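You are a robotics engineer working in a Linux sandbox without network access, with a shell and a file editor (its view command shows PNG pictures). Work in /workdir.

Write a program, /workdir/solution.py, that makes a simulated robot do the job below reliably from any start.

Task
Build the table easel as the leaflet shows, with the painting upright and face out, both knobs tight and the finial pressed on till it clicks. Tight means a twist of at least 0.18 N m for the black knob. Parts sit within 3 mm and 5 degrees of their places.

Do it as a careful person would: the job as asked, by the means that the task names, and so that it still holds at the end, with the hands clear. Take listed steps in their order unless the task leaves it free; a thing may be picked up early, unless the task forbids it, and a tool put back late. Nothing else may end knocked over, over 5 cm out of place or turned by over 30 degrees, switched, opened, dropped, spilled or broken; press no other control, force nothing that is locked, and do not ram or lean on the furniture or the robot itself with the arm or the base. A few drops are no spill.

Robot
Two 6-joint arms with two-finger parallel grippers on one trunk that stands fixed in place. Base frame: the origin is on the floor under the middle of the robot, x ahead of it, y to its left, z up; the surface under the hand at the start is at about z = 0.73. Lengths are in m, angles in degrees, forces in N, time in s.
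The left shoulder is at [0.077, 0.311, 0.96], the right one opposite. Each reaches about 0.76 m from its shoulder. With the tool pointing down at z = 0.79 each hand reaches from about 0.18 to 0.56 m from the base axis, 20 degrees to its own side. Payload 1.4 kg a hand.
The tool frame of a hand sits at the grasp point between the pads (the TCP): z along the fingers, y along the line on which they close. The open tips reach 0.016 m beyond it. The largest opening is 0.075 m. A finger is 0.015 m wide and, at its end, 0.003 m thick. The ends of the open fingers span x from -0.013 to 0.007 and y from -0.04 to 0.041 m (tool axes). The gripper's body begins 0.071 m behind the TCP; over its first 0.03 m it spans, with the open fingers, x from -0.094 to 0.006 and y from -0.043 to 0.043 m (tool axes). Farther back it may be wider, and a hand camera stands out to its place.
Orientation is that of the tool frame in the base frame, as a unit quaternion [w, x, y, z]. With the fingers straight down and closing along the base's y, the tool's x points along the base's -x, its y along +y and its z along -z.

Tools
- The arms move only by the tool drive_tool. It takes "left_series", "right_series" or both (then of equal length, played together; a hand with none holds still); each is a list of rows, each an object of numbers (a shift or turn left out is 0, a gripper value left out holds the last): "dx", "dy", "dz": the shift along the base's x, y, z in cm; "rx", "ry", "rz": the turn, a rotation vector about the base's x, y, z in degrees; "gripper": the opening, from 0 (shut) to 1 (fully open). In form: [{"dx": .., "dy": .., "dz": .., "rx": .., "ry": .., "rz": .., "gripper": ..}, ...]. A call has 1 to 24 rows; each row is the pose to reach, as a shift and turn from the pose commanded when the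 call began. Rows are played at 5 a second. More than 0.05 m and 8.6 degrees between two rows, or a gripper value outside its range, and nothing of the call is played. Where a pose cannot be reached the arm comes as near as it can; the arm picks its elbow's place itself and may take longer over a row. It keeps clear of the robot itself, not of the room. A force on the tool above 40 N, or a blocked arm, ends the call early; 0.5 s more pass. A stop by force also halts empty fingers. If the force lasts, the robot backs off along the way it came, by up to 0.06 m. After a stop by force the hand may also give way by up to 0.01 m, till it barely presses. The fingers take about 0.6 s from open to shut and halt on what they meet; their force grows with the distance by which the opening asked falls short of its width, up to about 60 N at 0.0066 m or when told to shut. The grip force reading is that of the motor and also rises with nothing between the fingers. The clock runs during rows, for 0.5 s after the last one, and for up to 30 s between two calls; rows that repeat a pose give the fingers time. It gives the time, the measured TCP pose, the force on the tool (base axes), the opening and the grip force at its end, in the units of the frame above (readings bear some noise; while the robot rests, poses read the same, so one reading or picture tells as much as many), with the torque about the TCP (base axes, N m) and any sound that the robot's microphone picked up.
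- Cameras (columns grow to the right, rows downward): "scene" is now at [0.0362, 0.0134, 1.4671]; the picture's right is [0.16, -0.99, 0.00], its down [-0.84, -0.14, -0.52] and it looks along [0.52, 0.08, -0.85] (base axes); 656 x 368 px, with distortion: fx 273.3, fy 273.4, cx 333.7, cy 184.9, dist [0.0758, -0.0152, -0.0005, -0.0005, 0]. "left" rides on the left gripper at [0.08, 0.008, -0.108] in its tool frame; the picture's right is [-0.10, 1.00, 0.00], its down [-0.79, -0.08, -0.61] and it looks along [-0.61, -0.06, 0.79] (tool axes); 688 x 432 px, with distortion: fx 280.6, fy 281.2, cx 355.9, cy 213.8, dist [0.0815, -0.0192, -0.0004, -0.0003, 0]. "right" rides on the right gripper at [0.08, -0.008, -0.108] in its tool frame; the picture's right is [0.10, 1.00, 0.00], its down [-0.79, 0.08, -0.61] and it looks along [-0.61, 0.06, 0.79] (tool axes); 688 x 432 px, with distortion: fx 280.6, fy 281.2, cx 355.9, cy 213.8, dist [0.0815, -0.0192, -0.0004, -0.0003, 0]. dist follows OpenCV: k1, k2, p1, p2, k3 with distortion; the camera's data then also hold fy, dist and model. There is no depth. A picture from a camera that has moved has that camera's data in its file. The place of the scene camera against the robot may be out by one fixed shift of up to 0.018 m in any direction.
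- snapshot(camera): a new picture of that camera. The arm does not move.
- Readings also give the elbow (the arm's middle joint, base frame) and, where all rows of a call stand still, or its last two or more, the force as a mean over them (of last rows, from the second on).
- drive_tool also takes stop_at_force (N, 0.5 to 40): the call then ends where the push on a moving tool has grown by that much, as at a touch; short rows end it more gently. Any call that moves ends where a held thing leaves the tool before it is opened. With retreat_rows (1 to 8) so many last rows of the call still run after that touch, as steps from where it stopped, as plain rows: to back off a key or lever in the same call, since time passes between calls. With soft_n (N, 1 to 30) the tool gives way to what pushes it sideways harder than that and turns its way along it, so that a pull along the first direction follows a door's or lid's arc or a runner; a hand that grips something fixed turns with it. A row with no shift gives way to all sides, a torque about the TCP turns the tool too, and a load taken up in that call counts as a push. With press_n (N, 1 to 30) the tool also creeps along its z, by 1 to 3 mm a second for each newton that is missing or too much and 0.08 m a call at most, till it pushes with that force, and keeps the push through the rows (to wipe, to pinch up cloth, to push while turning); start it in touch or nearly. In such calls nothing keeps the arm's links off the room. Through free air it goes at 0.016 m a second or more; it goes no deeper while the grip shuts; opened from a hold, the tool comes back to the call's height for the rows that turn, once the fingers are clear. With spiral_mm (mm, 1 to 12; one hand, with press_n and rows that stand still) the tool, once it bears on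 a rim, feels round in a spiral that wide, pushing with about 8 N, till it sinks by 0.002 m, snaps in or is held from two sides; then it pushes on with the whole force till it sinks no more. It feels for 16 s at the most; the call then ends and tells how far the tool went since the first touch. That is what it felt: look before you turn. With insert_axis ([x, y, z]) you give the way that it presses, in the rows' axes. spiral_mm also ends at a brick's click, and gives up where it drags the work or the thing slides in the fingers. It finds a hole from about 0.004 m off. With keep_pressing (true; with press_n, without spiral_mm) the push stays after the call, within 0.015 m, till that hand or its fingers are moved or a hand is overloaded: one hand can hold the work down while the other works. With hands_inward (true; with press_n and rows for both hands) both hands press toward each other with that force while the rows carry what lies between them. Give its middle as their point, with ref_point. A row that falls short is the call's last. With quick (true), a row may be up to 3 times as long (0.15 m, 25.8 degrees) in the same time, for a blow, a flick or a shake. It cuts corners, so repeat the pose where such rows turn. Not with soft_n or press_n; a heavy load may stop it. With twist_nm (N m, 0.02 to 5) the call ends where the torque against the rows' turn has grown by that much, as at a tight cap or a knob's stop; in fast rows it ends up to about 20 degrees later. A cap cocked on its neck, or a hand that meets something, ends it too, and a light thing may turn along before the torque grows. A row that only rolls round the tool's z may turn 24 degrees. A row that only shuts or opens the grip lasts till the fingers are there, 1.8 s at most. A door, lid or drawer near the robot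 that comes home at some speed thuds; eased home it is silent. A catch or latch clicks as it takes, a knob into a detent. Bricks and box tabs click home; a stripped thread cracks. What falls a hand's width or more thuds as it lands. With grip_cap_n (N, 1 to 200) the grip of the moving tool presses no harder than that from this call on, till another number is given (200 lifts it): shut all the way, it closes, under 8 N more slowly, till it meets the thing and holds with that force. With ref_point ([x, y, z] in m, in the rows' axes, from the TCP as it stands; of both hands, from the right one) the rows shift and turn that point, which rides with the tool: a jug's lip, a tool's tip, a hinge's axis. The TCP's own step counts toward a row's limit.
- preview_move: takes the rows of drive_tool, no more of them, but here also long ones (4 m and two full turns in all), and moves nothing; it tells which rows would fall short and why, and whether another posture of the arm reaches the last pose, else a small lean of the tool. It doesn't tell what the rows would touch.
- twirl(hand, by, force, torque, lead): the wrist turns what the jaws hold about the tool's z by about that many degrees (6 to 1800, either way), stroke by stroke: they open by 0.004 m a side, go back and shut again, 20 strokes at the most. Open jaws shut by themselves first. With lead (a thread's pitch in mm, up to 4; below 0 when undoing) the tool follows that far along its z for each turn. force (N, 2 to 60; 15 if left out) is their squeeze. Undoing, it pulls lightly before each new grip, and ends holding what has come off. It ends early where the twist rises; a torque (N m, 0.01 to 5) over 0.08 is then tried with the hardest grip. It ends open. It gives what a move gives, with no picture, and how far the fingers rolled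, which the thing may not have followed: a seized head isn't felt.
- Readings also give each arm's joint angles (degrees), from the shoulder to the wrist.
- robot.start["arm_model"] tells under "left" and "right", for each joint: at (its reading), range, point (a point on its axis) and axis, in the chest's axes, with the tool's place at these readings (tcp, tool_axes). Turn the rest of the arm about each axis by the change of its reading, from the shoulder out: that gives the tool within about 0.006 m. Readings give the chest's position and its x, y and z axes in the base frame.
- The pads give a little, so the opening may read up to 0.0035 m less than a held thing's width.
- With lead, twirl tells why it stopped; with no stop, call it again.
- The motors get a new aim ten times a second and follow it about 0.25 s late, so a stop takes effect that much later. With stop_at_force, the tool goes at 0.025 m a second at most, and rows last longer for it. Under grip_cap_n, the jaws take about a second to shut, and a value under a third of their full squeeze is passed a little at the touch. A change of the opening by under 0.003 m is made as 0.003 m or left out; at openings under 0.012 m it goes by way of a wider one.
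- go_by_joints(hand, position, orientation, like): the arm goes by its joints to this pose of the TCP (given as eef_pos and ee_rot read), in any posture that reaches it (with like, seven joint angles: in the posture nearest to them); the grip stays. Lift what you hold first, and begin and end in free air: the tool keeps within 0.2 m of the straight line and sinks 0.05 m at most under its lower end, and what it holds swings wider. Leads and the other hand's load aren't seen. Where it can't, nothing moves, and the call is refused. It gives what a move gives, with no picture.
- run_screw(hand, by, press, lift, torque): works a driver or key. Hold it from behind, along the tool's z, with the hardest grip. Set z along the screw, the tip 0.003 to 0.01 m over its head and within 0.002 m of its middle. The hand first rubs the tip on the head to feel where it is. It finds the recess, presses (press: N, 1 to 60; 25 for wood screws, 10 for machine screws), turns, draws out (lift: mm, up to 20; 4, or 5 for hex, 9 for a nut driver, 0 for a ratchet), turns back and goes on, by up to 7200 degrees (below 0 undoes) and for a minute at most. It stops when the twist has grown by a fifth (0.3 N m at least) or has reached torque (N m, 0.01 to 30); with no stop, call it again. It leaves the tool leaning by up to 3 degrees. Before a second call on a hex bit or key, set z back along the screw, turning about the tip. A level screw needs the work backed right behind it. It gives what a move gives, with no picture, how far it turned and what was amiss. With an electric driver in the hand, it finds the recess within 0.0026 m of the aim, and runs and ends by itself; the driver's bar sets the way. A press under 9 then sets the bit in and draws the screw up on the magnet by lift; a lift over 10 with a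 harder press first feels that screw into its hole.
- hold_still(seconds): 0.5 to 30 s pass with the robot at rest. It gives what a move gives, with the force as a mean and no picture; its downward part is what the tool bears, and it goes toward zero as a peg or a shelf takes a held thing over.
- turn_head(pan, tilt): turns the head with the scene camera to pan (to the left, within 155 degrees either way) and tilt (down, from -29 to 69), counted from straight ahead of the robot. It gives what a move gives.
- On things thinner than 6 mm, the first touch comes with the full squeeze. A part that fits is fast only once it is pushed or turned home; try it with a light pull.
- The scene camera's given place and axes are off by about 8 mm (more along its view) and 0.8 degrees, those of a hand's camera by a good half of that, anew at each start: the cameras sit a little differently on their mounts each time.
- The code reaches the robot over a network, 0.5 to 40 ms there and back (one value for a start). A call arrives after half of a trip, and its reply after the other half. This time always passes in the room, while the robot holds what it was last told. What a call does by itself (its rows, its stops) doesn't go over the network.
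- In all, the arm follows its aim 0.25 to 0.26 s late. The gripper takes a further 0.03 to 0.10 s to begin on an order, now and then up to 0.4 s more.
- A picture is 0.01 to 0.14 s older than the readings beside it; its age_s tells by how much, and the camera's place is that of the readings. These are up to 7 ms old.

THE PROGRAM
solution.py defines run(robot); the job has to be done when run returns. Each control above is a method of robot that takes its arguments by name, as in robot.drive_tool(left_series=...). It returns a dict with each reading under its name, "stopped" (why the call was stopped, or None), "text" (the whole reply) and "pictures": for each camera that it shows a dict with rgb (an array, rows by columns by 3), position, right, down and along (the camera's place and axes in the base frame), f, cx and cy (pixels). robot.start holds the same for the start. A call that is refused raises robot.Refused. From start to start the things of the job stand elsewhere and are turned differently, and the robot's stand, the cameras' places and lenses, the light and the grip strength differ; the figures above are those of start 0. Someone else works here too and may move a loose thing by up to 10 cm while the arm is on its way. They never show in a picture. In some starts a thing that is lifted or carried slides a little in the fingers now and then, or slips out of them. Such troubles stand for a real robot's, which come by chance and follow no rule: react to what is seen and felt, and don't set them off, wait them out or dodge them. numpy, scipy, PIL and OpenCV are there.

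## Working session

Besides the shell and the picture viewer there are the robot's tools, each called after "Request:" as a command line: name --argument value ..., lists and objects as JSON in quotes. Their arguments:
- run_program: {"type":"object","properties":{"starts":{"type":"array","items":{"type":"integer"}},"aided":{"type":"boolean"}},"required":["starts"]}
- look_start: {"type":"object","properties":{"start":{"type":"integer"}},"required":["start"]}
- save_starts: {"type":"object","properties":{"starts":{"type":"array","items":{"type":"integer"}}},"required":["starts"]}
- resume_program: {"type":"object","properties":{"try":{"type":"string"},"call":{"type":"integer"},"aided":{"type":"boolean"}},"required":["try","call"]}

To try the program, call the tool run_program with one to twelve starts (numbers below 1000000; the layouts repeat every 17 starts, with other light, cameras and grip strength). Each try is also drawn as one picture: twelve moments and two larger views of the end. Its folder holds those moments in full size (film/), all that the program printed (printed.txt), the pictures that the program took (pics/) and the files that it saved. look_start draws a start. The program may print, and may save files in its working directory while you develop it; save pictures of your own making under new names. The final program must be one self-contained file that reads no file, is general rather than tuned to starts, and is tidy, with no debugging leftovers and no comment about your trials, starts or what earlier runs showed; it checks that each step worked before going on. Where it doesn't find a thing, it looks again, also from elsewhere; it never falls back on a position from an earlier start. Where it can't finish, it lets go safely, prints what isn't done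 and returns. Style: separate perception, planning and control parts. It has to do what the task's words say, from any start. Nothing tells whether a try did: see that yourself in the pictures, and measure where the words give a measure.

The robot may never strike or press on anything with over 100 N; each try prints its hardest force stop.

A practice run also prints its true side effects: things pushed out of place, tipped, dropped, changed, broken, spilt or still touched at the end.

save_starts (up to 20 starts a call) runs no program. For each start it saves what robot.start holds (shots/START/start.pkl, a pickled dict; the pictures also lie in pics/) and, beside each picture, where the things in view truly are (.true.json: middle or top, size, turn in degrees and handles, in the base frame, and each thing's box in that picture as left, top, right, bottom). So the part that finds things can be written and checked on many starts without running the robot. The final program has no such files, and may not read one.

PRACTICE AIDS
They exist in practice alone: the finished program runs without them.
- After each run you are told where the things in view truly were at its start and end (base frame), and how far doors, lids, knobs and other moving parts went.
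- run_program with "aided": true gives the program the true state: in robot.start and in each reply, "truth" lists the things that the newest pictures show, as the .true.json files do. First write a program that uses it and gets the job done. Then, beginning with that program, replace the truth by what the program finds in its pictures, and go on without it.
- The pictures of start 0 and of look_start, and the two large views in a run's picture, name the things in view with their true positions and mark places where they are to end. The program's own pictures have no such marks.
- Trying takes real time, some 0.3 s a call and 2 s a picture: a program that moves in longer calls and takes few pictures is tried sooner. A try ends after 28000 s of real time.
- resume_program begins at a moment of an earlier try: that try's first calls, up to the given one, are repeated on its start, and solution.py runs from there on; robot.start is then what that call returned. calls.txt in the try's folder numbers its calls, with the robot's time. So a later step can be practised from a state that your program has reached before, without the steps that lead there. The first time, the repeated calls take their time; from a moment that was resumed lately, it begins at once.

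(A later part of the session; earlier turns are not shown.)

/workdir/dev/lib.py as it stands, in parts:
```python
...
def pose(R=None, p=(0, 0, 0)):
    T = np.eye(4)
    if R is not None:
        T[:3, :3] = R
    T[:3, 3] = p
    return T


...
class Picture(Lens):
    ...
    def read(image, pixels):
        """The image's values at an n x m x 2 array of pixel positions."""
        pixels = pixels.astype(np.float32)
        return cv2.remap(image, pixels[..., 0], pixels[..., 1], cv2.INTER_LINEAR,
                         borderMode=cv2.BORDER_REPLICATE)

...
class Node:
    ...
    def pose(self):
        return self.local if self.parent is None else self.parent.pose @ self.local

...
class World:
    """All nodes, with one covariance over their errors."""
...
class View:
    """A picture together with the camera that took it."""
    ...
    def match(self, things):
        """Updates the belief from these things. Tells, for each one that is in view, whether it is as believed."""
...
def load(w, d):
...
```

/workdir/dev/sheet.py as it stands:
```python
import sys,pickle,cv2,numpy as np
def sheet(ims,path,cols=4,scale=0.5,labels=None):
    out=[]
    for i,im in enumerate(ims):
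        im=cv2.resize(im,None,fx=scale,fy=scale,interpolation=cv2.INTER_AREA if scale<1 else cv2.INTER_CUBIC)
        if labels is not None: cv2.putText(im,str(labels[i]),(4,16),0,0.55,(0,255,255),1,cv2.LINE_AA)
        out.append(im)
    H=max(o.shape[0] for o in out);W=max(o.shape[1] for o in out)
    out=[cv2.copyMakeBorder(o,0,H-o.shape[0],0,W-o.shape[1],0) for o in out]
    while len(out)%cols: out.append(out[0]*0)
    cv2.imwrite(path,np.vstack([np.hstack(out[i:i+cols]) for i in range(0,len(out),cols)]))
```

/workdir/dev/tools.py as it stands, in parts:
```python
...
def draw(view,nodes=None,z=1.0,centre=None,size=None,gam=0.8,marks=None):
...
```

```bash
cd /workdir; grep -v "^ *[0-9.]* *\(look.*bad: \[\]\|outlook\|site\)" runs/017_start4/printed.txt | grep -v "^ *[0-9.]*     " | cut -c1-170 | head -150
```

```text
  15.9 [[-0.81  0.19 -0.87  1.43 -1.76 -2.41]
 [ 0.    0.03  0.01  0.42  0.1   0.18]
 [ 0.    0.    0.    0.15  0.14  0.01]
 [-0.12 -0.07  0.01 -0.06 -0.08 -0.04]
 [-0.01  0.   -0.   -0.01  0.03 -0.02]]
  18.7   look right #11 8 bad: ['finial'] []
  23.3   look right #13 10 bad: ['finial'] []
  26.7   look right #15 5 bad: ['base', 'peg'] []
  31.5   look right #17 9 bad: ['base', 'peg', 'finial'] []
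  35.4 [[ 0.11 -3.    2.31 -3.14  0.54  1.28]
 [ 0.    0.07  0.12  0.38  0.47  0.19]
 [ 0.    0.    0.    0.15  0.1   0.01]
 [-0.06 -0.07 -0.11 -0.01 -0.07 -0.04]
 [ 0.01  0.01  0.02  0.01  0.    0.  ]]
  35.4 CHECKPOINT 18 surveyed
  35.4 STEP base
  35.4  route base 0.8 right goal [ 7.  6. 37.] [-0.71 -0.12 -0.7 ] [-0.   -0.98  0.17] [0.42 0.   0.73]
  64.1   look right #21 2 bad: ['base', 'upright', 'tray'] [('base', False, '[0.1 1.4 1.5|0.3 0.1 -0.1]')]
  64.1 MISSING the base is not where it was
  69.3 REFOUND {'name': 'easel base', 'centre': [0.521, -0.011, 0.756], 'size': [0.2, 0.17, 0.051], 'yaw': -73.0, 'tilt': 0, 'foot_top_z': [0.73, 0.781]}
  69.3 STEP base
  69.3  route base 2.0 left table [-7.  6. 37.] [ 0.71 -0.12 -0.7 ] [-0.    0.98 -0.17] [ 0.34 -0.03  0.73]
  99.5   look left #30 4 bad: ['knob'] [('base', True, '[1.2 -1.0 0.3|-0.1 -0.0 -0.1]')]
 103.2   reach [-0.0 -0.1 0.4|0.0 0.0 0.1]
 104.2   grip 0.0417 0.042 52.2
 106.5  route base 1.7 left table [-7.  6. 37.] [ 0.71 -0.12 -0.7 ] [ 0.    0.98 -0.18] [ 0.32 -0.04  0.73]
 110.3   look left #37 5 bad: ['collar'] [('base', True, '[0.0 0.0 0.0|0.0 -0.0 0.0]')]
 114.3   put down [0.0 -0.1 -0.4|-0.3 -0.1 0.0]
 117.6   look left #42 4 bad: ['knob'] [('base', True, '[-0.3 0.5 1.2|-0.2 -0.4 0.1]')]
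 117.6  route base 0.2 right goal [ 5.  5. 36.] [ 0.   -0.17 -0.98] [-0.   -0.98  0.17] [0.42 0.   0.73]
 132.5   reach [0.4 0.1 -0.9|0.0 0.0 -0.0]
 133.4   grip 0.0417 0.042 52.0
 135.6  route base 0.1 right goal [ 7.  5. 36.] [ 0.   -0.18 -0.98] [-0.   -0.98  0.18] [0.42 0.   0.73]
 139.6   look right #54 8 bad: ['finial', 'board'] [('base', True, '[0.0 -0.0 -0.1|-0.0 0.0 -0.0]')]
 143.7   put down [0.4 0.1 1.8|0.1 -0.8 0.0]
 147.0   look right #59 8 bad: ['finial', 'board'] [('base', True, '[-0.7 0.4 2.7|-0.3 -0.1 -0.2]')]
 147.0 CHECKPOINT 59 base
 147.0 STEP mast
 147.0  route mast 0.8 left goal [ -0.  -7. 102.] [0. 1. 0.] [-1.  0. -0.] [ 0.41 -0.    0.75]
 155.1   look left #62 6 bad: ['base'] [('mast', True, '[-0.9 1.6 -1.4|-0.0 -0.0 0.1]')]
 157.0   look left #64 6 bad: ['base'] [('mast', True, '[0.1 0.6 -0.8|-0.1 -0.0 -0.1]')]
 160.7   reach [-0.1 -0.2 -0.7|0.0 0.1 0.1]
 161.6   grip 0.0255 0.026000000000000002 52.0
 163.8   look left #69 6 bad: ['base'] [('mast', True, '[0.2 0.5 -0.1|-0.0 -0.2 0.0]')]
 163.8  route mast 0.4 left goal [  0.  -8. 102.] [0. 1. 0.] [-1.  0.  0.] [ 0.41 -0.    0.75]
 163.8 CHECKPOINT 69 holding mast
 172.5   move to 44.0: height 45.0 off [[0.4, 0.3, 0.0]] rot [-0.1 -0.1 -0.2] sd 2.42 F [0.5, -0.3, 3.8]
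 172.5   seen height 45.0 off [[0.4, 0.4, -0.0]] rot [-0.1 -0.1 -0.2] sd 1.96 F [0.5, -0.3, 3.8]
 176.4   seen height 44.2 off [[1.0, 0.6, -0.0]] rot [ 0.  -0.3 -0.2] sd 0.63 F [0.5, -0.8, 4.2]
 184.3   seen height 43.6 off [[0.7, 0.5, 0.0]] rot [ 0.1 -0.5 -0.3] sd 0.29 F [0.2, -1.0, 3.9]
 186.2   move to 38.0: height 38.8 off [[-0.3, -0.6, 0.0]] rot [-0.1  0.1  0.2] sd 0.55 F [1.6, 0.0, 3.5]
 188.1   move to 25.0: height 24.5 off [[0.1, 0.3, -0.0]] rot [-0.  0.  0.] sd 0.70 F [0.4, -1.0, 4.3]
 188.1   seen height 24.5 off [[-0.0, 0.0, -0.0]] rot [-0.1 -0.   0. ] sd 0.99 F [0.4, -1.0, 4.3]
 190.3   move to -2.0: height -0.2 off [[-0.3, 0.6, -0.0]] rot [ 0.3 -0.1 -0.3] sd 1.17 F [0.5, -1.4, 3.6]
 190.3   seen height -0.2 off [[-0.5, 0.7, 0.0]] rot [ 0.3 -0.  -0.4] sd 0.91 F [0.5, -1.4, 3.6]
 194.6   placed [-0.8 0.7 -1.6|-0.4 0.1 -0.2]
 194.6   truth easel mast [ 0.6  1.2 94.4] 179.0 11
 194.6 CHECKPOINT 88 mast
 194.6 STEP left upright
 194.6  route upright 0.9 left goal [ -0.  -7. 102.] [0. 1. 0.] [-1.  0. -0.] [ 0.48 -0.    0.75]
 212.4   reach [0.9 -0.6 0.3|0.0 0.1 0.1]
 213.4   grip 0.0213 0.022 52.0
 215.5  route upright 0.4 left goal [  0.  -7. 101.] [-0.  1. -0.] [-1. -0.  0.] [ 0.48 -0.    0.75]
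 215.5 CHECKPOINT 99 holding left upright
 222.9   move to 44.0: height 45.0 off [[1.3, -0.4, -0.0]] rot [-0.2 -0.2 -0.1] sd 2.15 F [-5.8, 0.6, 3.4]
 222.9   seen height 45.2 off [[0.6, -0.5, 0.0]] rot [-0.1 -0.1 -0.1] sd 1.44 F [-5.8, 0.6, 3.4]
 227.8   look right #104 4 bad: ['finial', 'holder'] [('upright', True, '[1.4 -0.3 -0.3|0.3 -0.1 -0.3]'), ('base', True, '[-0.0 -0.6 0.1|0.1 0.1 0.0]')]
 227.8   seen height 44.9 off [[1.9, 0.0, -0.0]] rot [ 0.2 -0.3 -0.5] sd 0.49 F [-4.7, 0.8, 3.5]
 233.3   seen height 44.4 off [[1.9, -0.0, 0.0]] rot [ 0.2 -0.3 -0.6] sd 0.31 F [-4.7, 1.0, 3.1]
 235.3   move to 38.0: height 38.9 off [[-3.6, 0.9, -0.0]] rot [ 0.1  0.8 -0.1] sd 0.54 F [0.9, 0.7, 3.5]
 237.2   move to 25.0: height 32.1 off [[-3.0, 1.7, -0.0]] rot [ 0.9  1.1 -0.2] sd 0.73 F [-0.7, -0.2, 4.2]
 237.2   seen height 32.2 off [[-3.0, 1.4, 0.0]] rot [ 0.8  1.2 -0.2] sd 0.39 F [-0.7, -0.2, 4.2]
 239.7   move to 44.0: height 43.2 off [[-0.5, -0.1, 0.0]] rot [-0.   0.1  0. ] sd 0.83 F [-0.1, 0.9, -5.7]
 241.5   move to 38.0: height 38.3 off [[0.2, 1.1, -0.0]] rot [0.1 0.2 0.2] sd 0.82 F [2.0, -0.5, 3.4]
 243.4   move to 25.0: height 31.2 off [[-0.9, 1.1, -0.0]] rot [ 0.8  0.6 -0.5] sd 0.87 F [-4.3, 0.4, 4.2]
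 243.4   seen height 31.0 off [[-0.9, 1.1, -0.0]] rot [ 0.8  0.6 -0.5] sd 0.40 F [-4.3, 0.4, 4.2]
 245.8   move to 44.0: height 42.6 off [[-0.3, -0.8, 0.0]] rot [-0.  -0.1  0. ] sd 0.82 F [-1.0, 1.6, -5.9]
 247.5   move to 38.0: height 38.2 off [[-1.8, 0.9, -0.0]] rot [0.2 0.6 0.1] sd 0.79 F [-3.2, 1.6, 2.4]
 249.4   move to 25.0: height 30.1 off [[-0.6, 0.8, -0.0]] rot [ 0.6  0.4 -0.4] sd 0.86 F [-0.1, -0.3, 4.5]
 249.4   seen height 29.9 off [[-0.4, 0.8, 0.0]] rot [ 0.6  0.3 -0.4] sd 0.41 F [-0.1, -0.3, 4.5]
 251.9   move to 44.0: height 45.6 off [[-2.4, -0.7, 0.0]] rot [0.3 0.7 0.1] sd 0.81 F [0.0, -0.1, -5.4]
 253.6   move to 38.0: height 40.6 off [[-1.0, 0.1, 0.0]] rot [0.1 0.2 0.1] sd 0.83 F [0.1, 2.6, 3.0]
 255.7   move to 25.0: height 26.0 off [[0.2, 0.3, -0.0]] rot [ 0.3  0.  -0.2] sd 0.84 F [1.5, -1.2, 4.5]
 255.7   seen height 25.8 off [[0.0, 0.1, -0.0]] rot [ 0.2  0.  -0.3] sd 0.46 F [1.5, -1.2, 4.5]
 258.1   move to -2.0: height 0.1 off [[-0.4, 0.2, -0.0]] rot [-0.1  0.   0. ] sd 0.72 F [0.8, -1.3, 3.2]
 258.1   seen height 0.2 off [[-0.2, 0.1, -0.0]] rot [ 0.   0.  -0.1] sd 0.37 F [0.8, -1.3, 3.2]
 262.6   look left #131 3 bad: ['finial'] [('upright', True, '[-0.8 -0.3 -0.1|-0.5 0.1 0.1]')]
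 262.6   placed [-0.3 -0.1 0.1|-0.4 0.1 -0.2]
 262.6   truth easel upright [-65.4   1.3  93.3] 179.0 11
 262.6 CHECKPOINT 132 left upright
 262.6 STEP right upright
 262.6  route upright 0.7 left goal [ -0.  -7. 102.] [ 0.  1. -0.] [-1.  0.  0.] [ 0.35 -0.    0.75]
 278.2   reach [-1.2 -0.5 -0.0|-0.0 -0.2 -0.0]
 279.7   reach [1.4 -0.2 1.6|-0.1 0.3 -0.1]
 281.4   reach [-4.1 -0.9 -2.4|0.1 -0.7 -0.0]
 282.3   grip 0.021 0.022 52.2
 284.5  route upright 0.3 left goal [  0. -10. 106.] [0.   1.   0.01] [-1.  0.  0.] [ 0.35 -0.    0.75]
 284.5 CHECKPOINT 144 holding right upright
 295.3   move to 44.0: height 44.3 off [[-0.8, 0.4, 0.0]] rot [ 0.3  0.3 -0. ] sd 2.32 F [-0.3, -0.1, 3.3]
 295.3   seen height 43.6 off [[-0.1, 0.3, -0.0]] rot [ 0.3  0.  -0.1] sd 1.37 F [-0.3, -0.1, 3.3]
 299.7   seen height 43.3 off [[0.4, -0.1, 0.0]] rot [ 0.6 -0.1 -0.4] sd 0.34 F [-1.9, -0.8, 3.1]
 301.7   move to 38.0: height 39.0 off [[-1.2, 0.2, -0.0]] rot [0.1 0.2 0.2] sd 0.58 F [2.1, 1.1, 4.0]
 303.6   move to 25.0: height 29.6 off [[0.1, 1.3, -0.0]] rot [ 0.9  0.6 -0.8] sd 0.73 F [0.2, 0.7, 5.5]
 303.6   seen height 29.7 off [[-0.4, 0.5, -0.0]] rot [ 0.8  0.7 -0.7] sd 0.33 F [0.2, 0.7, 5.5]
 306.0   move to 44.0: height 43.2 off [[1.7, -1.7, 0.0]] rot [-0.2  0.   0.2] sd 0.75 F [-0.1, 0.0, -6.2]
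 307.7   move to 38.0: height 37.0 off [[2.2, -0.2, 0.0]] rot [-0.2 -0.3 -0.1] sd 0.78 F [-6.4, 2.4, 3.8]
 309.6   move to 25.0: height 32.3 off [[-0.5, 2.7, -0.0]] rot [ 0.9  1.1 -0.9] sd 0.83 F [-0.2, -0.8, 5.1]
 309.6   seen height 32.2 off [[-0.1, 3.0, -0.0]] rot [ 0.9  1.  -0.9] sd 0.34 F [-0.2, -0.8, 5.1]
 312.1   move to 44.0: height 43.4 off [[1.5, -0.7, 0.0]] rot [-0.2 -0.2 -0.1] sd 0.75 F [-0.7, 1.4, -7.0]
 313.8   move to 38.0: height 38.9 off [[-1.0, 0.1, -0.0]] rot [0.1 0.1 0.1] sd 0.77 F [0.1, -0.1, 4.3]
 315.7   move to 25.0: height 29.2 off [[-0.3, 0.5, -0.0]] rot [ 0.3  0.3 -0.4] sd 0.83 F [-0.9, 1.1, 6.4]
 315.7   seen height 29.1 off [[0.1, 0.3, -0.0]] rot [ 0.5  0.2 -0.4] sd 0.36 F [-0.9, 1.1, 6.4]
 318.3   move to 44.0: height 42.7 off [[0.6, -0.0, -0.0]] rot [-0.1 -0.1  0.1] sd 0.76 F [-0.1, 1.1, -6.3]
 320.0   move to 38.0: height 39.4 off [[-1.5, 0.4, 0.0]] rot [0.1 0.4 0. ] sd 0.77 F [0.0, -2.1, 2.9]
 321.9   move to 25.0: height 25.1 off [[0.2, 0.2, -0.0]] rot [ 0.1  0.  -0.2] sd 0.84 F [-1.2, -1.5, 3.4]
 321.9   seen height 25.1 off [[0.2, 0.0, -0.0]] rot [-0.   0.  -0.2] sd 0.41 F [-1.2, -1.5, 3.4]
 324.3   move to -2.0: height -0.2 off [[0.1, 0.5, -0.0]] rot [ 0.3  0.2 -0.3] sd 0.79 F [0.1, -0.8, 5.0]
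 324.3   seen height -0.0 off [[0.0, 0.2, -0.0]] rot [ 0.2  0.2 -0.3] sd 0.38 F [0.1, -0.8, 5.0]
 328.9   placed [-0.1 -0.2 0.0|-0.4 0.0 0.1]
 328.9   truth easel upright [-65.4   1.3  93.3] 179.0 11
 328.9   truth easel upright [66.6  1.6 93.4] 179.0 11
 328.9 CHECKPOINT 176 right upright
 328.9 STEP left peg
 328.9  route peg 1.7 left goal [ -1.  -5. -27.] [0.16 0.59 0.79] [-0.97  0.26 -0.  ] [ 0.48 -0.01  0.8 ]
 343.9   look left #180 9 bad: ['knob', 'collar', 'finial', 'collar'] [('peg', True, '[4.7 -2.3 -3.1|-0.1 0.3 -0.8]')]
 345.9   look left #182 9 bad: ['knob', 'collar', 'finial'] [('peg', True, '[-0.0 -0.7 0.1|0.1 -0.3 -0.0]')]
 349.6   reach [-0.9 -1.4 0.1|0.3 0.1 -0.3]
 351.1   reach [-1.5 1.5 0.9|-0.3 -0.4 -0.2]
 352.7   reach [-2.1 -0.5 0.2|-0.1 -0.5 -0.3]
 353.6   grip 0.0084 0.0097 52.0
 355.7   look left #189 7 bad: ['board', 'finial', 'peg', 'knob', 'collar'] [('peg', True, '[-0.2 -0.6 -0.1|-0.1 0.0 0.0]')]
 355.7  route peg 1.0 left goal [ -2.  -6. -26.] [0.16 0.58 0.8 ] [-0.97  0.26  0.  ] [ 0.48 -0.01  0.8 ]
 355.7 CHECKPOINT 189 holding left peg
 366.2   move to 44.0: height 44.4 off [[0.1, 0.0, 0.3]] rot [ 0.1 -0.4 -0.1] sd 1.47 F [-6.5, 3.8, 3.6]
 366.2   seen height 45.3 off [[0.6, -0.0, -0.6]] rot [ 0.2 -0.5 -0.3] sd 0.77 F [-6.5, 3.8, 3.6]
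 370.3   look right #195 6 bad: ['knob'] [('peg', True, '[-0.2 0.6 0.8|0.2 -0.1 0.0]'), ('upright', True, '[-0.1 0.2 -0.5|0.2 0.0 -0.0]')]
 370.3   seen height 44.7 off [[0.3, -0.0, -0.6]] rot [ 0.2 -0.6 -0.1] sd 0.51 F [-7.7, 5.2, 3.1]
 372.4   move to 38.0: height 37.3 off [[0.7, -0.0, -0.8]] rot [-0.1 -0.  -0.1] sd 0.72 F [-5.7, 4.4, 3.2]
 374.3   move to 25.0: height 24.9 off [[0.0, 0.0, 0.0]] rot [-0.3  0.1  0. ] sd 0.91 F [-6.8, 5.6, 2.2]
 374.3   look left #198 6 bad: ['finial'] [('peg', True, '[-0.0 0.0 0.1|-0.1 -0.0 0.0]'), ('upright', True, '[-0.4 0.6 0.4|0.0 0.1 0.2]')]
 374.3   seen height 25.4 off [[0.3, -0.0, -0.4]] rot [-0.4  0.1 -0.1] sd 0.69 F [-6.8, 5.6, 2.2]
 376.5   move to 3.0: height 2.6 off [[-0.4, -0.0, 0.1]] rot [0.1 0.1 0.1] sd 1.00 F [-6.1, 4.4, 3.2]
 376.5   look left #200 7 bad: ['finial', 'knob'] [('peg', True, '[-0.0 -0.0 -0.0|-0.0 -0.0 -0.0]'), ('upright', True, '[-0.1 0.2 0.4|0.0 0.0 0.1]')]
 376.5   seen height 2.4 off [[-0.5, -0.0, 0.1]] rot [0.4 0.1 0.2] sd 0.74 F [-6.1, 4.4, 3.2]
 381.7   look right #203 2 bad: ['base', 'tray', 'upright'] [('peg', True, '[-0.0 0.1 0.1|0.0 0.0 -0.0]'), ('upright', False, '[-0.0 0.1 -0.1|0.0 -0.0 -0.0]')]
 381.7   seen height 2.2 off [[-0.6, -0.0, 0.1]] rot [0.5 0.1 0.3] sd 0.69 F [-6.7, 5.3, 2.3]
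 383.6   move to 0.0: height 0.2 off [[-0.4, -0.0, 0.1]] rot [0.1 0.3 0.1] sd 0.80 F [-6.6, 4.9, 1.7]
 383.6   look left #205 7 bad: ['finial', 'knob'] [('peg', True, '[-0.1 0.1 -0.0|-0.1 -0.1 -0.0]'), ('upright', True, '[-0.2 0.5 0.5|0.1 0.1 0.0]')]
 383.6   look right #206 1 bad: ['base', 'tray', 'upright', 'peg', 'mast'] [('peg', False, '[0.0 -0.0 -0.0|-0.0 0.0 -0.0]'), ('upright', False, '[0.0 -0.0 0.0|-0.0 -0.0 -
 383.6   seen height 0.6 off [[-0.4, -0.0, -0.5]] rot [-0.1  0.2  0.2] sd 7.80 F [-6.6, 4.9, 1.7]
```

```bash
cd /workdir; awk '$1>380' runs/017_start4/printed.txt | grep -v "outlook" | cut -c1-200 | head -60; cat > dev/lk.py <<'EOF'
from tools import *
import sys
def looks(run):
    tr=pickle.load(open(f'/workdir/runs/{run}/trace.pkl','rb'));return {t[4]:t for t in tr if t[0]=='look'}
def picture(run,n,cam):
    fs=sorted(glob.glob(f'/workdir/runs/{run}/pics/*_{cam}.png'));return fs
def view_of(run,L,n):
    t=L[n];w=load(World(),t[2]);h=w.hands[t[1]];fs=sorted(glob.glob(f'/workdir/runs/{run}/pics/*.png'))
    best=None
    for f in fs:
        if f.endswith(f'_{t[1]}.png') and int(f.split('/')[-1].split('_')[0])==n: best=f
    d=json.load(open(best[:-4]+'.json'));d['rgb']=cv2.imread(best)[:,:,::-1].copy()
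    return View(w,Picture(d),h.camera),[w.things[i] for i in t[3]]
if __name__=='__main__':
    run=sys.argv[1];L=looks(run);ims=[];ns=list(map(int,sys.argv[2:]))
    for n in ns:
        v,wanted=view_of(run,L,n);w=v.world
        near=[t for t in w.things if t.known and np.linalg.norm(t.middle-v.pose[:3,3])<0.4+t.shape.radius]
        f=v.match(near);ims.append(draw(v,near,marks=f))
    sheet(ims,'/tmp/lk.png',2,1.0,ns)
EOF
ls runs/017_start4/pics | head -8; ls runs/017_start4/pics | tail -3
```

```text
 [ 0.    0.03  0.01  0.42  0.1   0.18]
 [ 0.    0.    0.    0.15  0.14  0.01]
 [-0.12 -0.07  0.01 -0.06 -0.08 -0.04]
 [-0.01  0.   -0.   -0.01  0.03 -0.02]]
 [ 0.    0.07  0.12  0.38  0.47  0.19]
 [ 0.    0.    0.    0.15  0.1   0.01]
 [-0.06 -0.07 -0.11 -0.01 -0.07 -0.04]
 [ 0.01  0.01  0.02  0.01  0.    0.  ]]
 381.7   look right #203 2 bad: ['base', 'tray', 'upright'] [('peg', True, '[-0.0 0.1 0.1|0.0 0.0 -0.0]'), ('upright', False, '[-0.0 0.1 -0.1|0.0 -0.0 -0.0]')]
 381.7   seen height 2.2 off [[-0.6, -0.0, 0.1]] rot [0.5 0.1 0.3] sd 0.69 F [-6.7, 5.3, 2.3]
 383.6   move to 0.0: height 0.2 off [[-0.4, -0.0, 0.1]] rot [0.1 0.3 0.1] sd 0.80 F [-6.6, 4.9, 1.7]
 383.6   look left #205 7 bad: ['finial', 'knob'] [('peg', True, '[-0.1 0.1 -0.0|-0.1 -0.1 -0.0]'), ('upright', True, '[-0.2 0.5 0.5|0.1 0.1 0.0]')]
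 383.6   look right #206 1 bad: ['base', 'tray', 'upright', 'peg', 'mast'] [('peg', False, '[0.0 -0.0 -0.0|-0.0 0.0 -0.0]'), ('upright', False, '[0.0 -0.0 0.0|-0.0 -0.0 -0.0]')]
 383.6   seen height 0.6 off [[-0.4, -0.0, -0.5]] rot [-0.1  0.2  0.2] sd 7.80 F [-6.6, 4.9, 1.7]
 387.9   look right #208 2 bad: ['mast', 'upright', 'upright', 'board', 'finial', 'holder'] [('peg', True, '[-1.6 -0.7 -2.9|-0.6 -0.1 0.1]'), ('upright', False, '[-1.2 -2.2 1.4|-0.3 0.1 -0.2]')]
 387.9   seen height 1.4 off [[-0.8, -0.0, -1.5]] rot [-0.4  0.2  0.5] sd 1.75 F [-7.6, 5.3, 3.0]
 395.6   look right #211 7 bad: ['finial'] [('peg', True, '[-1.2 -1.5 0.8|0.2 0.1 0.2]'), ('upright', True, '[-1.5 0.7 1.2|-0.0 0.2 -0.2]')]
 395.6   seen height 1.3 off [[-0.8, -0.0, -1.2]] rot [-0.3  0.2  0.5] sd 0.62 F [-6.9, 5.3, 1.7]
 397.4   move to 0.0: height 0.2 off [[0.4, -0.0, -0.7]] rot [-0.2  0.   0.2] sd 0.72 F [-4.5, 2.8, 0.1]
 397.4   look right #213 6 bad: ['finial', 'mast'] [('peg', True, '[0.4 -0.4 0.2|0.4 0.3 0.0]'), ('upright', True, '[0.5 0.3 -0.1|0.0 0.0 -0.0]')]
 397.4   seen height 0.3 off [[0.3, 0.0, -0.1]] rot [ 0.2 -0.  -0. ] sd 0.74 F [-4.5, 2.8, 0.1]
 402.0   look right #215 6 bad: [] [('peg', True, '[-1.0 1.1 0.2|-0.1 -0.2 0.2]'), ('upright', True, '[-1.5 0.2 -1.2|0.1 0.3 -0.3]')]
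 402.0   seen height 0.4 off [[0.7, -0.0, -0.6]] rot [-0.1 -0.1  0.5] sd 0.56 F [-5.7, 2.9, -0.2]
 405.9   look left #218 6 bad: [] [('peg', True, '[-0.3 0.1 -0.1|-0.0 -0.3 -0.1]')]
 405.9   look right #219 6 bad: [] [('peg', True, '[0.2 0.3 0.3|0.1 0.4 -0.0]')]
 405.9   placed [0.3 -0.1 0.5|-0.3 0.2 -0.1]
 405.9   truth stop peg [-65.2   0.6  22.1] 172.0 79
 405.9 CHECKPOINT 219 left peg
 405.9 STEP right peg
 405.9  route peg 1.5 right goal [ 0. -7. 18.] [-0.  1.  0.] [-1. -0. -0.] [ 0.35 -0.01  0.8 ]
 417.9   look right #223 7 bad: ['finial', 'base'] [('peg', True, '[0.8 -0.8 3.6|0.4 -0.0 -0.0]')]
 419.8   look right #225 5 bad: ['finial', 'base', 'collar'] [('peg', True, '[-0.1 -0.4 1.5|0.3 -1.0 -0.0]')]
 423.5   reach [-3.0 0.3 -1.4|-0.1 -0.6 -0.0]
 425.1   reach [2.1 -0.2 0.5|-0.1 0.2 0.0]
 426.6   reach [0.6 -0.1 -0.1|-0.1 0.3 0.0]
 427.5   grip 0.0087 0.0097 51.5
 429.6   look right #232 5 bad: ['base', 'finial', 'collar'] [('peg', True, '[-0.1 -0.6 0.9|0.1 0.2 0.0]')]
 429.6  route peg 0.5 right goal [ 0. -7. 17.] [ 0.    1.   -0.01] [-1.  0. -0.] [ 0.35 -0.01  0.8 ]
 429.6 CHECKPOINT 232 holding right peg
 440.7   move to 44.0: height 44.1 off [[-0.3, -0.0, -1.0]] rot [0.  0.  0.2] sd 1.69 F [2.3, 8.5, -3.8]
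 440.7   seen height 44.1 off [[-0.3, -0.0, -1.0]] rot [0.  0.  0.2] sd 1.69 F [2.3, 8.5, -3.8]
 445.2   look left #237 7 bad: [] [('peg', True, '[-3.4 -0.6 10.2|7.1 3.9 0.5]'), ('upright', True, '[-0.7 0.8 1.1|0.1 0.1 0.1]')]
 445.2   seen height 35.0 off [[-1.5, 0.0, 1.5]] rot [ 7.   0.4 -3.8] sd 1.62 F [1.9, 8.6, -3.6]
 453.7   look left #240 7 bad: [] [('peg', True, '[6.4 -7.6 -4.1|-1.5 -2.5 -0.3]'), ('upright', True, '[0.1 0.7 1.0|0.2 -0.2 0.1]')]
 453.7   seen height 40.8 off [[3.5, 0.1, 7.0]] rot [ 5.3  0.3 -1.4] sd 1.78 F [2.0, 9.4, -3.8]
 461.2   look left #243 7 bad: ['knob'] [('peg', True, '[-7.1 6.1 2.0|-1.2 -1.1 -0.0]'), ('upright', True, '[-1.3 0.4 0.5|0.0 0.1 0.1]')]
 461.2   seen height 38.4 off [[-2.9, -0.0, 0.1]] rot [ 4.   0.1 -0.3] sd 1.55 F [1.7, 8.4, -3.4]
 463.3   move to 38.0: height 39.0 off [[-0.0, -0.0, -1.9]] rot [-0.  -0.5  0.1] sd 1.62 F [3.2, 8.8, -3.8]
 465.3   move to 25.0: height 25.1 off [[-1.2, 0.0, 0.9]] rot [ 0.2 -0.1  0. ] sd 1.66 F [1.6, 7.9, -2.8]
 465.3   look right #246 4 bad: ['base', 'upright', 'upright'] [('peg', True, '[0.6 -0.4 5.8|0.3 -0.6 -0.3]'), ('upright', False, '[-1.4 1.9 1.0|-0.0 0.4 -0.4]')]
 465.3   look left #247 6 bad: ['knob', 'peg'] [('peg', False, '[-0.0 0.0 0.2|-0.0 -0.0 0.1]'), ('upright', True, '[0.0 0.2 -0.1|0.0 0.1 -0.0]')]
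 465.3   seen height 21.2 off [[0.1, 0.0, 0.5]] rot [ 0.5 -0.7  1. ] sd 7.95 F [1.6, 7.9, -2.8]
 467.8   move to 3.0: height 16.2 off [[-1.6, 0.0, 3.0]] rot [-2.6  0.9  0.9] sd 7.94 F [0.4, 9.5, -3.1]
 467.8   look right #249 4 bad: ['base', 'upright', 'mast'] [('peg', True, '[0.0 0.5 4.3|1.8 2.9 0.0]'), ('upright', False, '[-0.3 0.5 0.1|-0.0 0.1 -0.3]')]
 467.8   look left #250 6 bad: ['knob'] [('peg', None, '[-0.1 0.0 -0.3|0.0 -0.0 0.0]'), ('upright', True, '[-0.1 0.2 0.0|0.0 -0.0 0.3]')]
 467.8   seen height 12.9 off [[-0.1, 0.0, 3.0]] rot [-0.7  0.8 -2. ] sd 6.02 F [0.4, 9.5, -3.1]
 474.7   look left #253 8 bad: [] [('peg', True, '[6.1 -7.0 2.8|5.2 5.1 0.6]'), ('upright', True, '[-0.4 -0.7 0.3|0.1 0.0 0.1]')]
 474.7   seen height 9.6 off [[8.1, 0.1, 11.7]] rot [ 4.3  1.3 -7.3] sd 1.61 F [0.7, 10.1, -3.3]
 477.0   look left #255 7 bad: [] [('peg', True, '[-0.5 0.6 0.0|-0.5 -0.5 0.4]'), ('upright', True, '[-0.7 0.2 -0.5|0.1 0.2 -0.1]')]
 477.0   seen height 9.5 off [[7.8, 0.1, 11.4]] rot [ 3.7  1.5 -6.7] sd 1.45 F [0.8, 9.2, -2.7]
000_left.json
000_left.png
000_right.json
000_right.png
000_scene.json
000_scene.png
002_left.json
002_left.png
315_left.png
318_left.json
318_left.png
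```

```bash
cd /workdir/dev; python - <<'EOF'
s=open('lk.py').read()
a=s.index("def picture(");b=s.index("if __name__")
s=s[:a]+'''def files(run):
    fs=[f for f in sorted(glob.glob(f'/workdir/runs/{run}/pics/*.png'),key=lambda f:int(f.split('/')[-1].split('_')[0])) if not f.split('/')[-1].startswith('000')]
    ns=[int(l.split()[0]) for l in open(f'/workdir/runs/{run}/calls.txt') if 'snapshot' in l]
    return dict(zip(ns[::-1],fs[::-1]))
def load_picture(f):
    d=json.load(open(f[:-4]+'.json'));d['rgb']=cv2.imread(f)[:,:,::-1].copy();return Picture(d)
def view_of(run,L,n):
    t=L[n];w=load(World(),t[2]);h=w.hands[t[1]];f=files(run)[n];assert t[1] in f
    return View(w,load_picture(f),h.camera),[w.things[i] for i in t[3]]
'''+s[b:]
open('lk.py','w').write(s)
EOF
python lk.py 017_start4 203 208 232 237 240 246
```

```text
(no output)
```

View /tmp/lk.png

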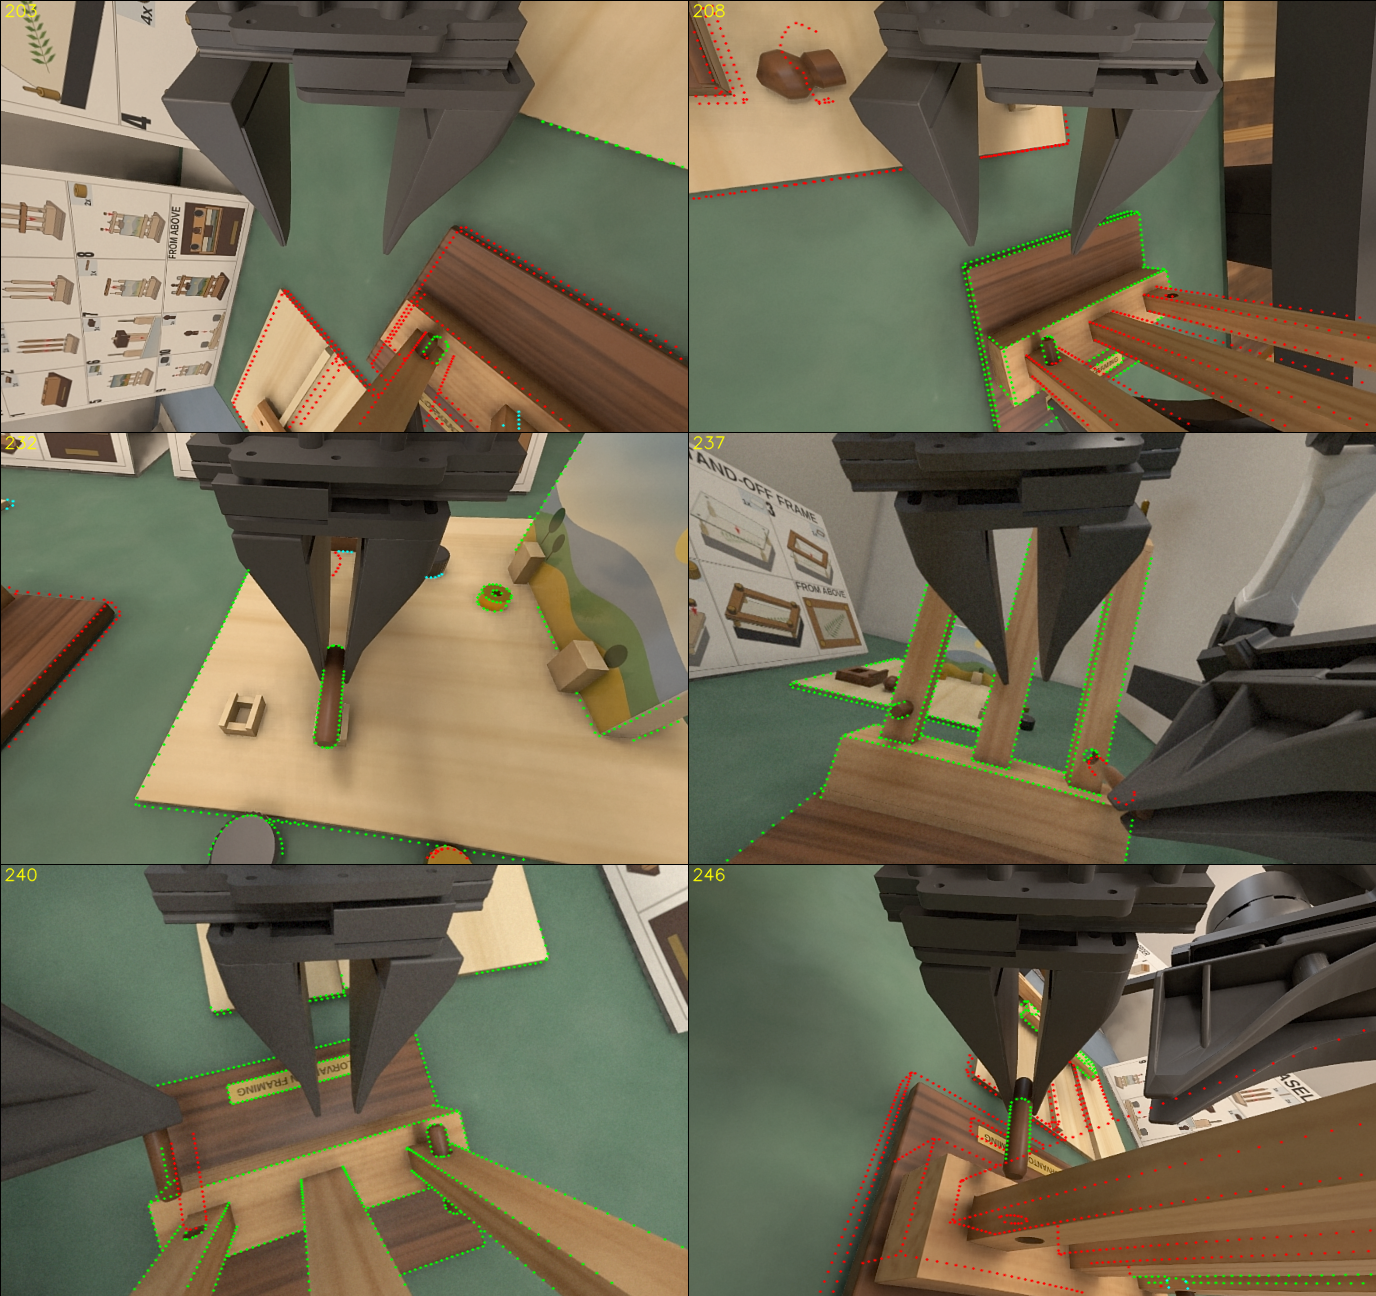

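```bash
cd /workdir/dev; python lk.py 017_start4 11 13 15 17 21 54; cat src/e_colours.py
```

```text
def colour_maps(rgb, white):
    return np.full((len(COLOURS),)+rgb.shape[:2], 0.6, np.float32)
```

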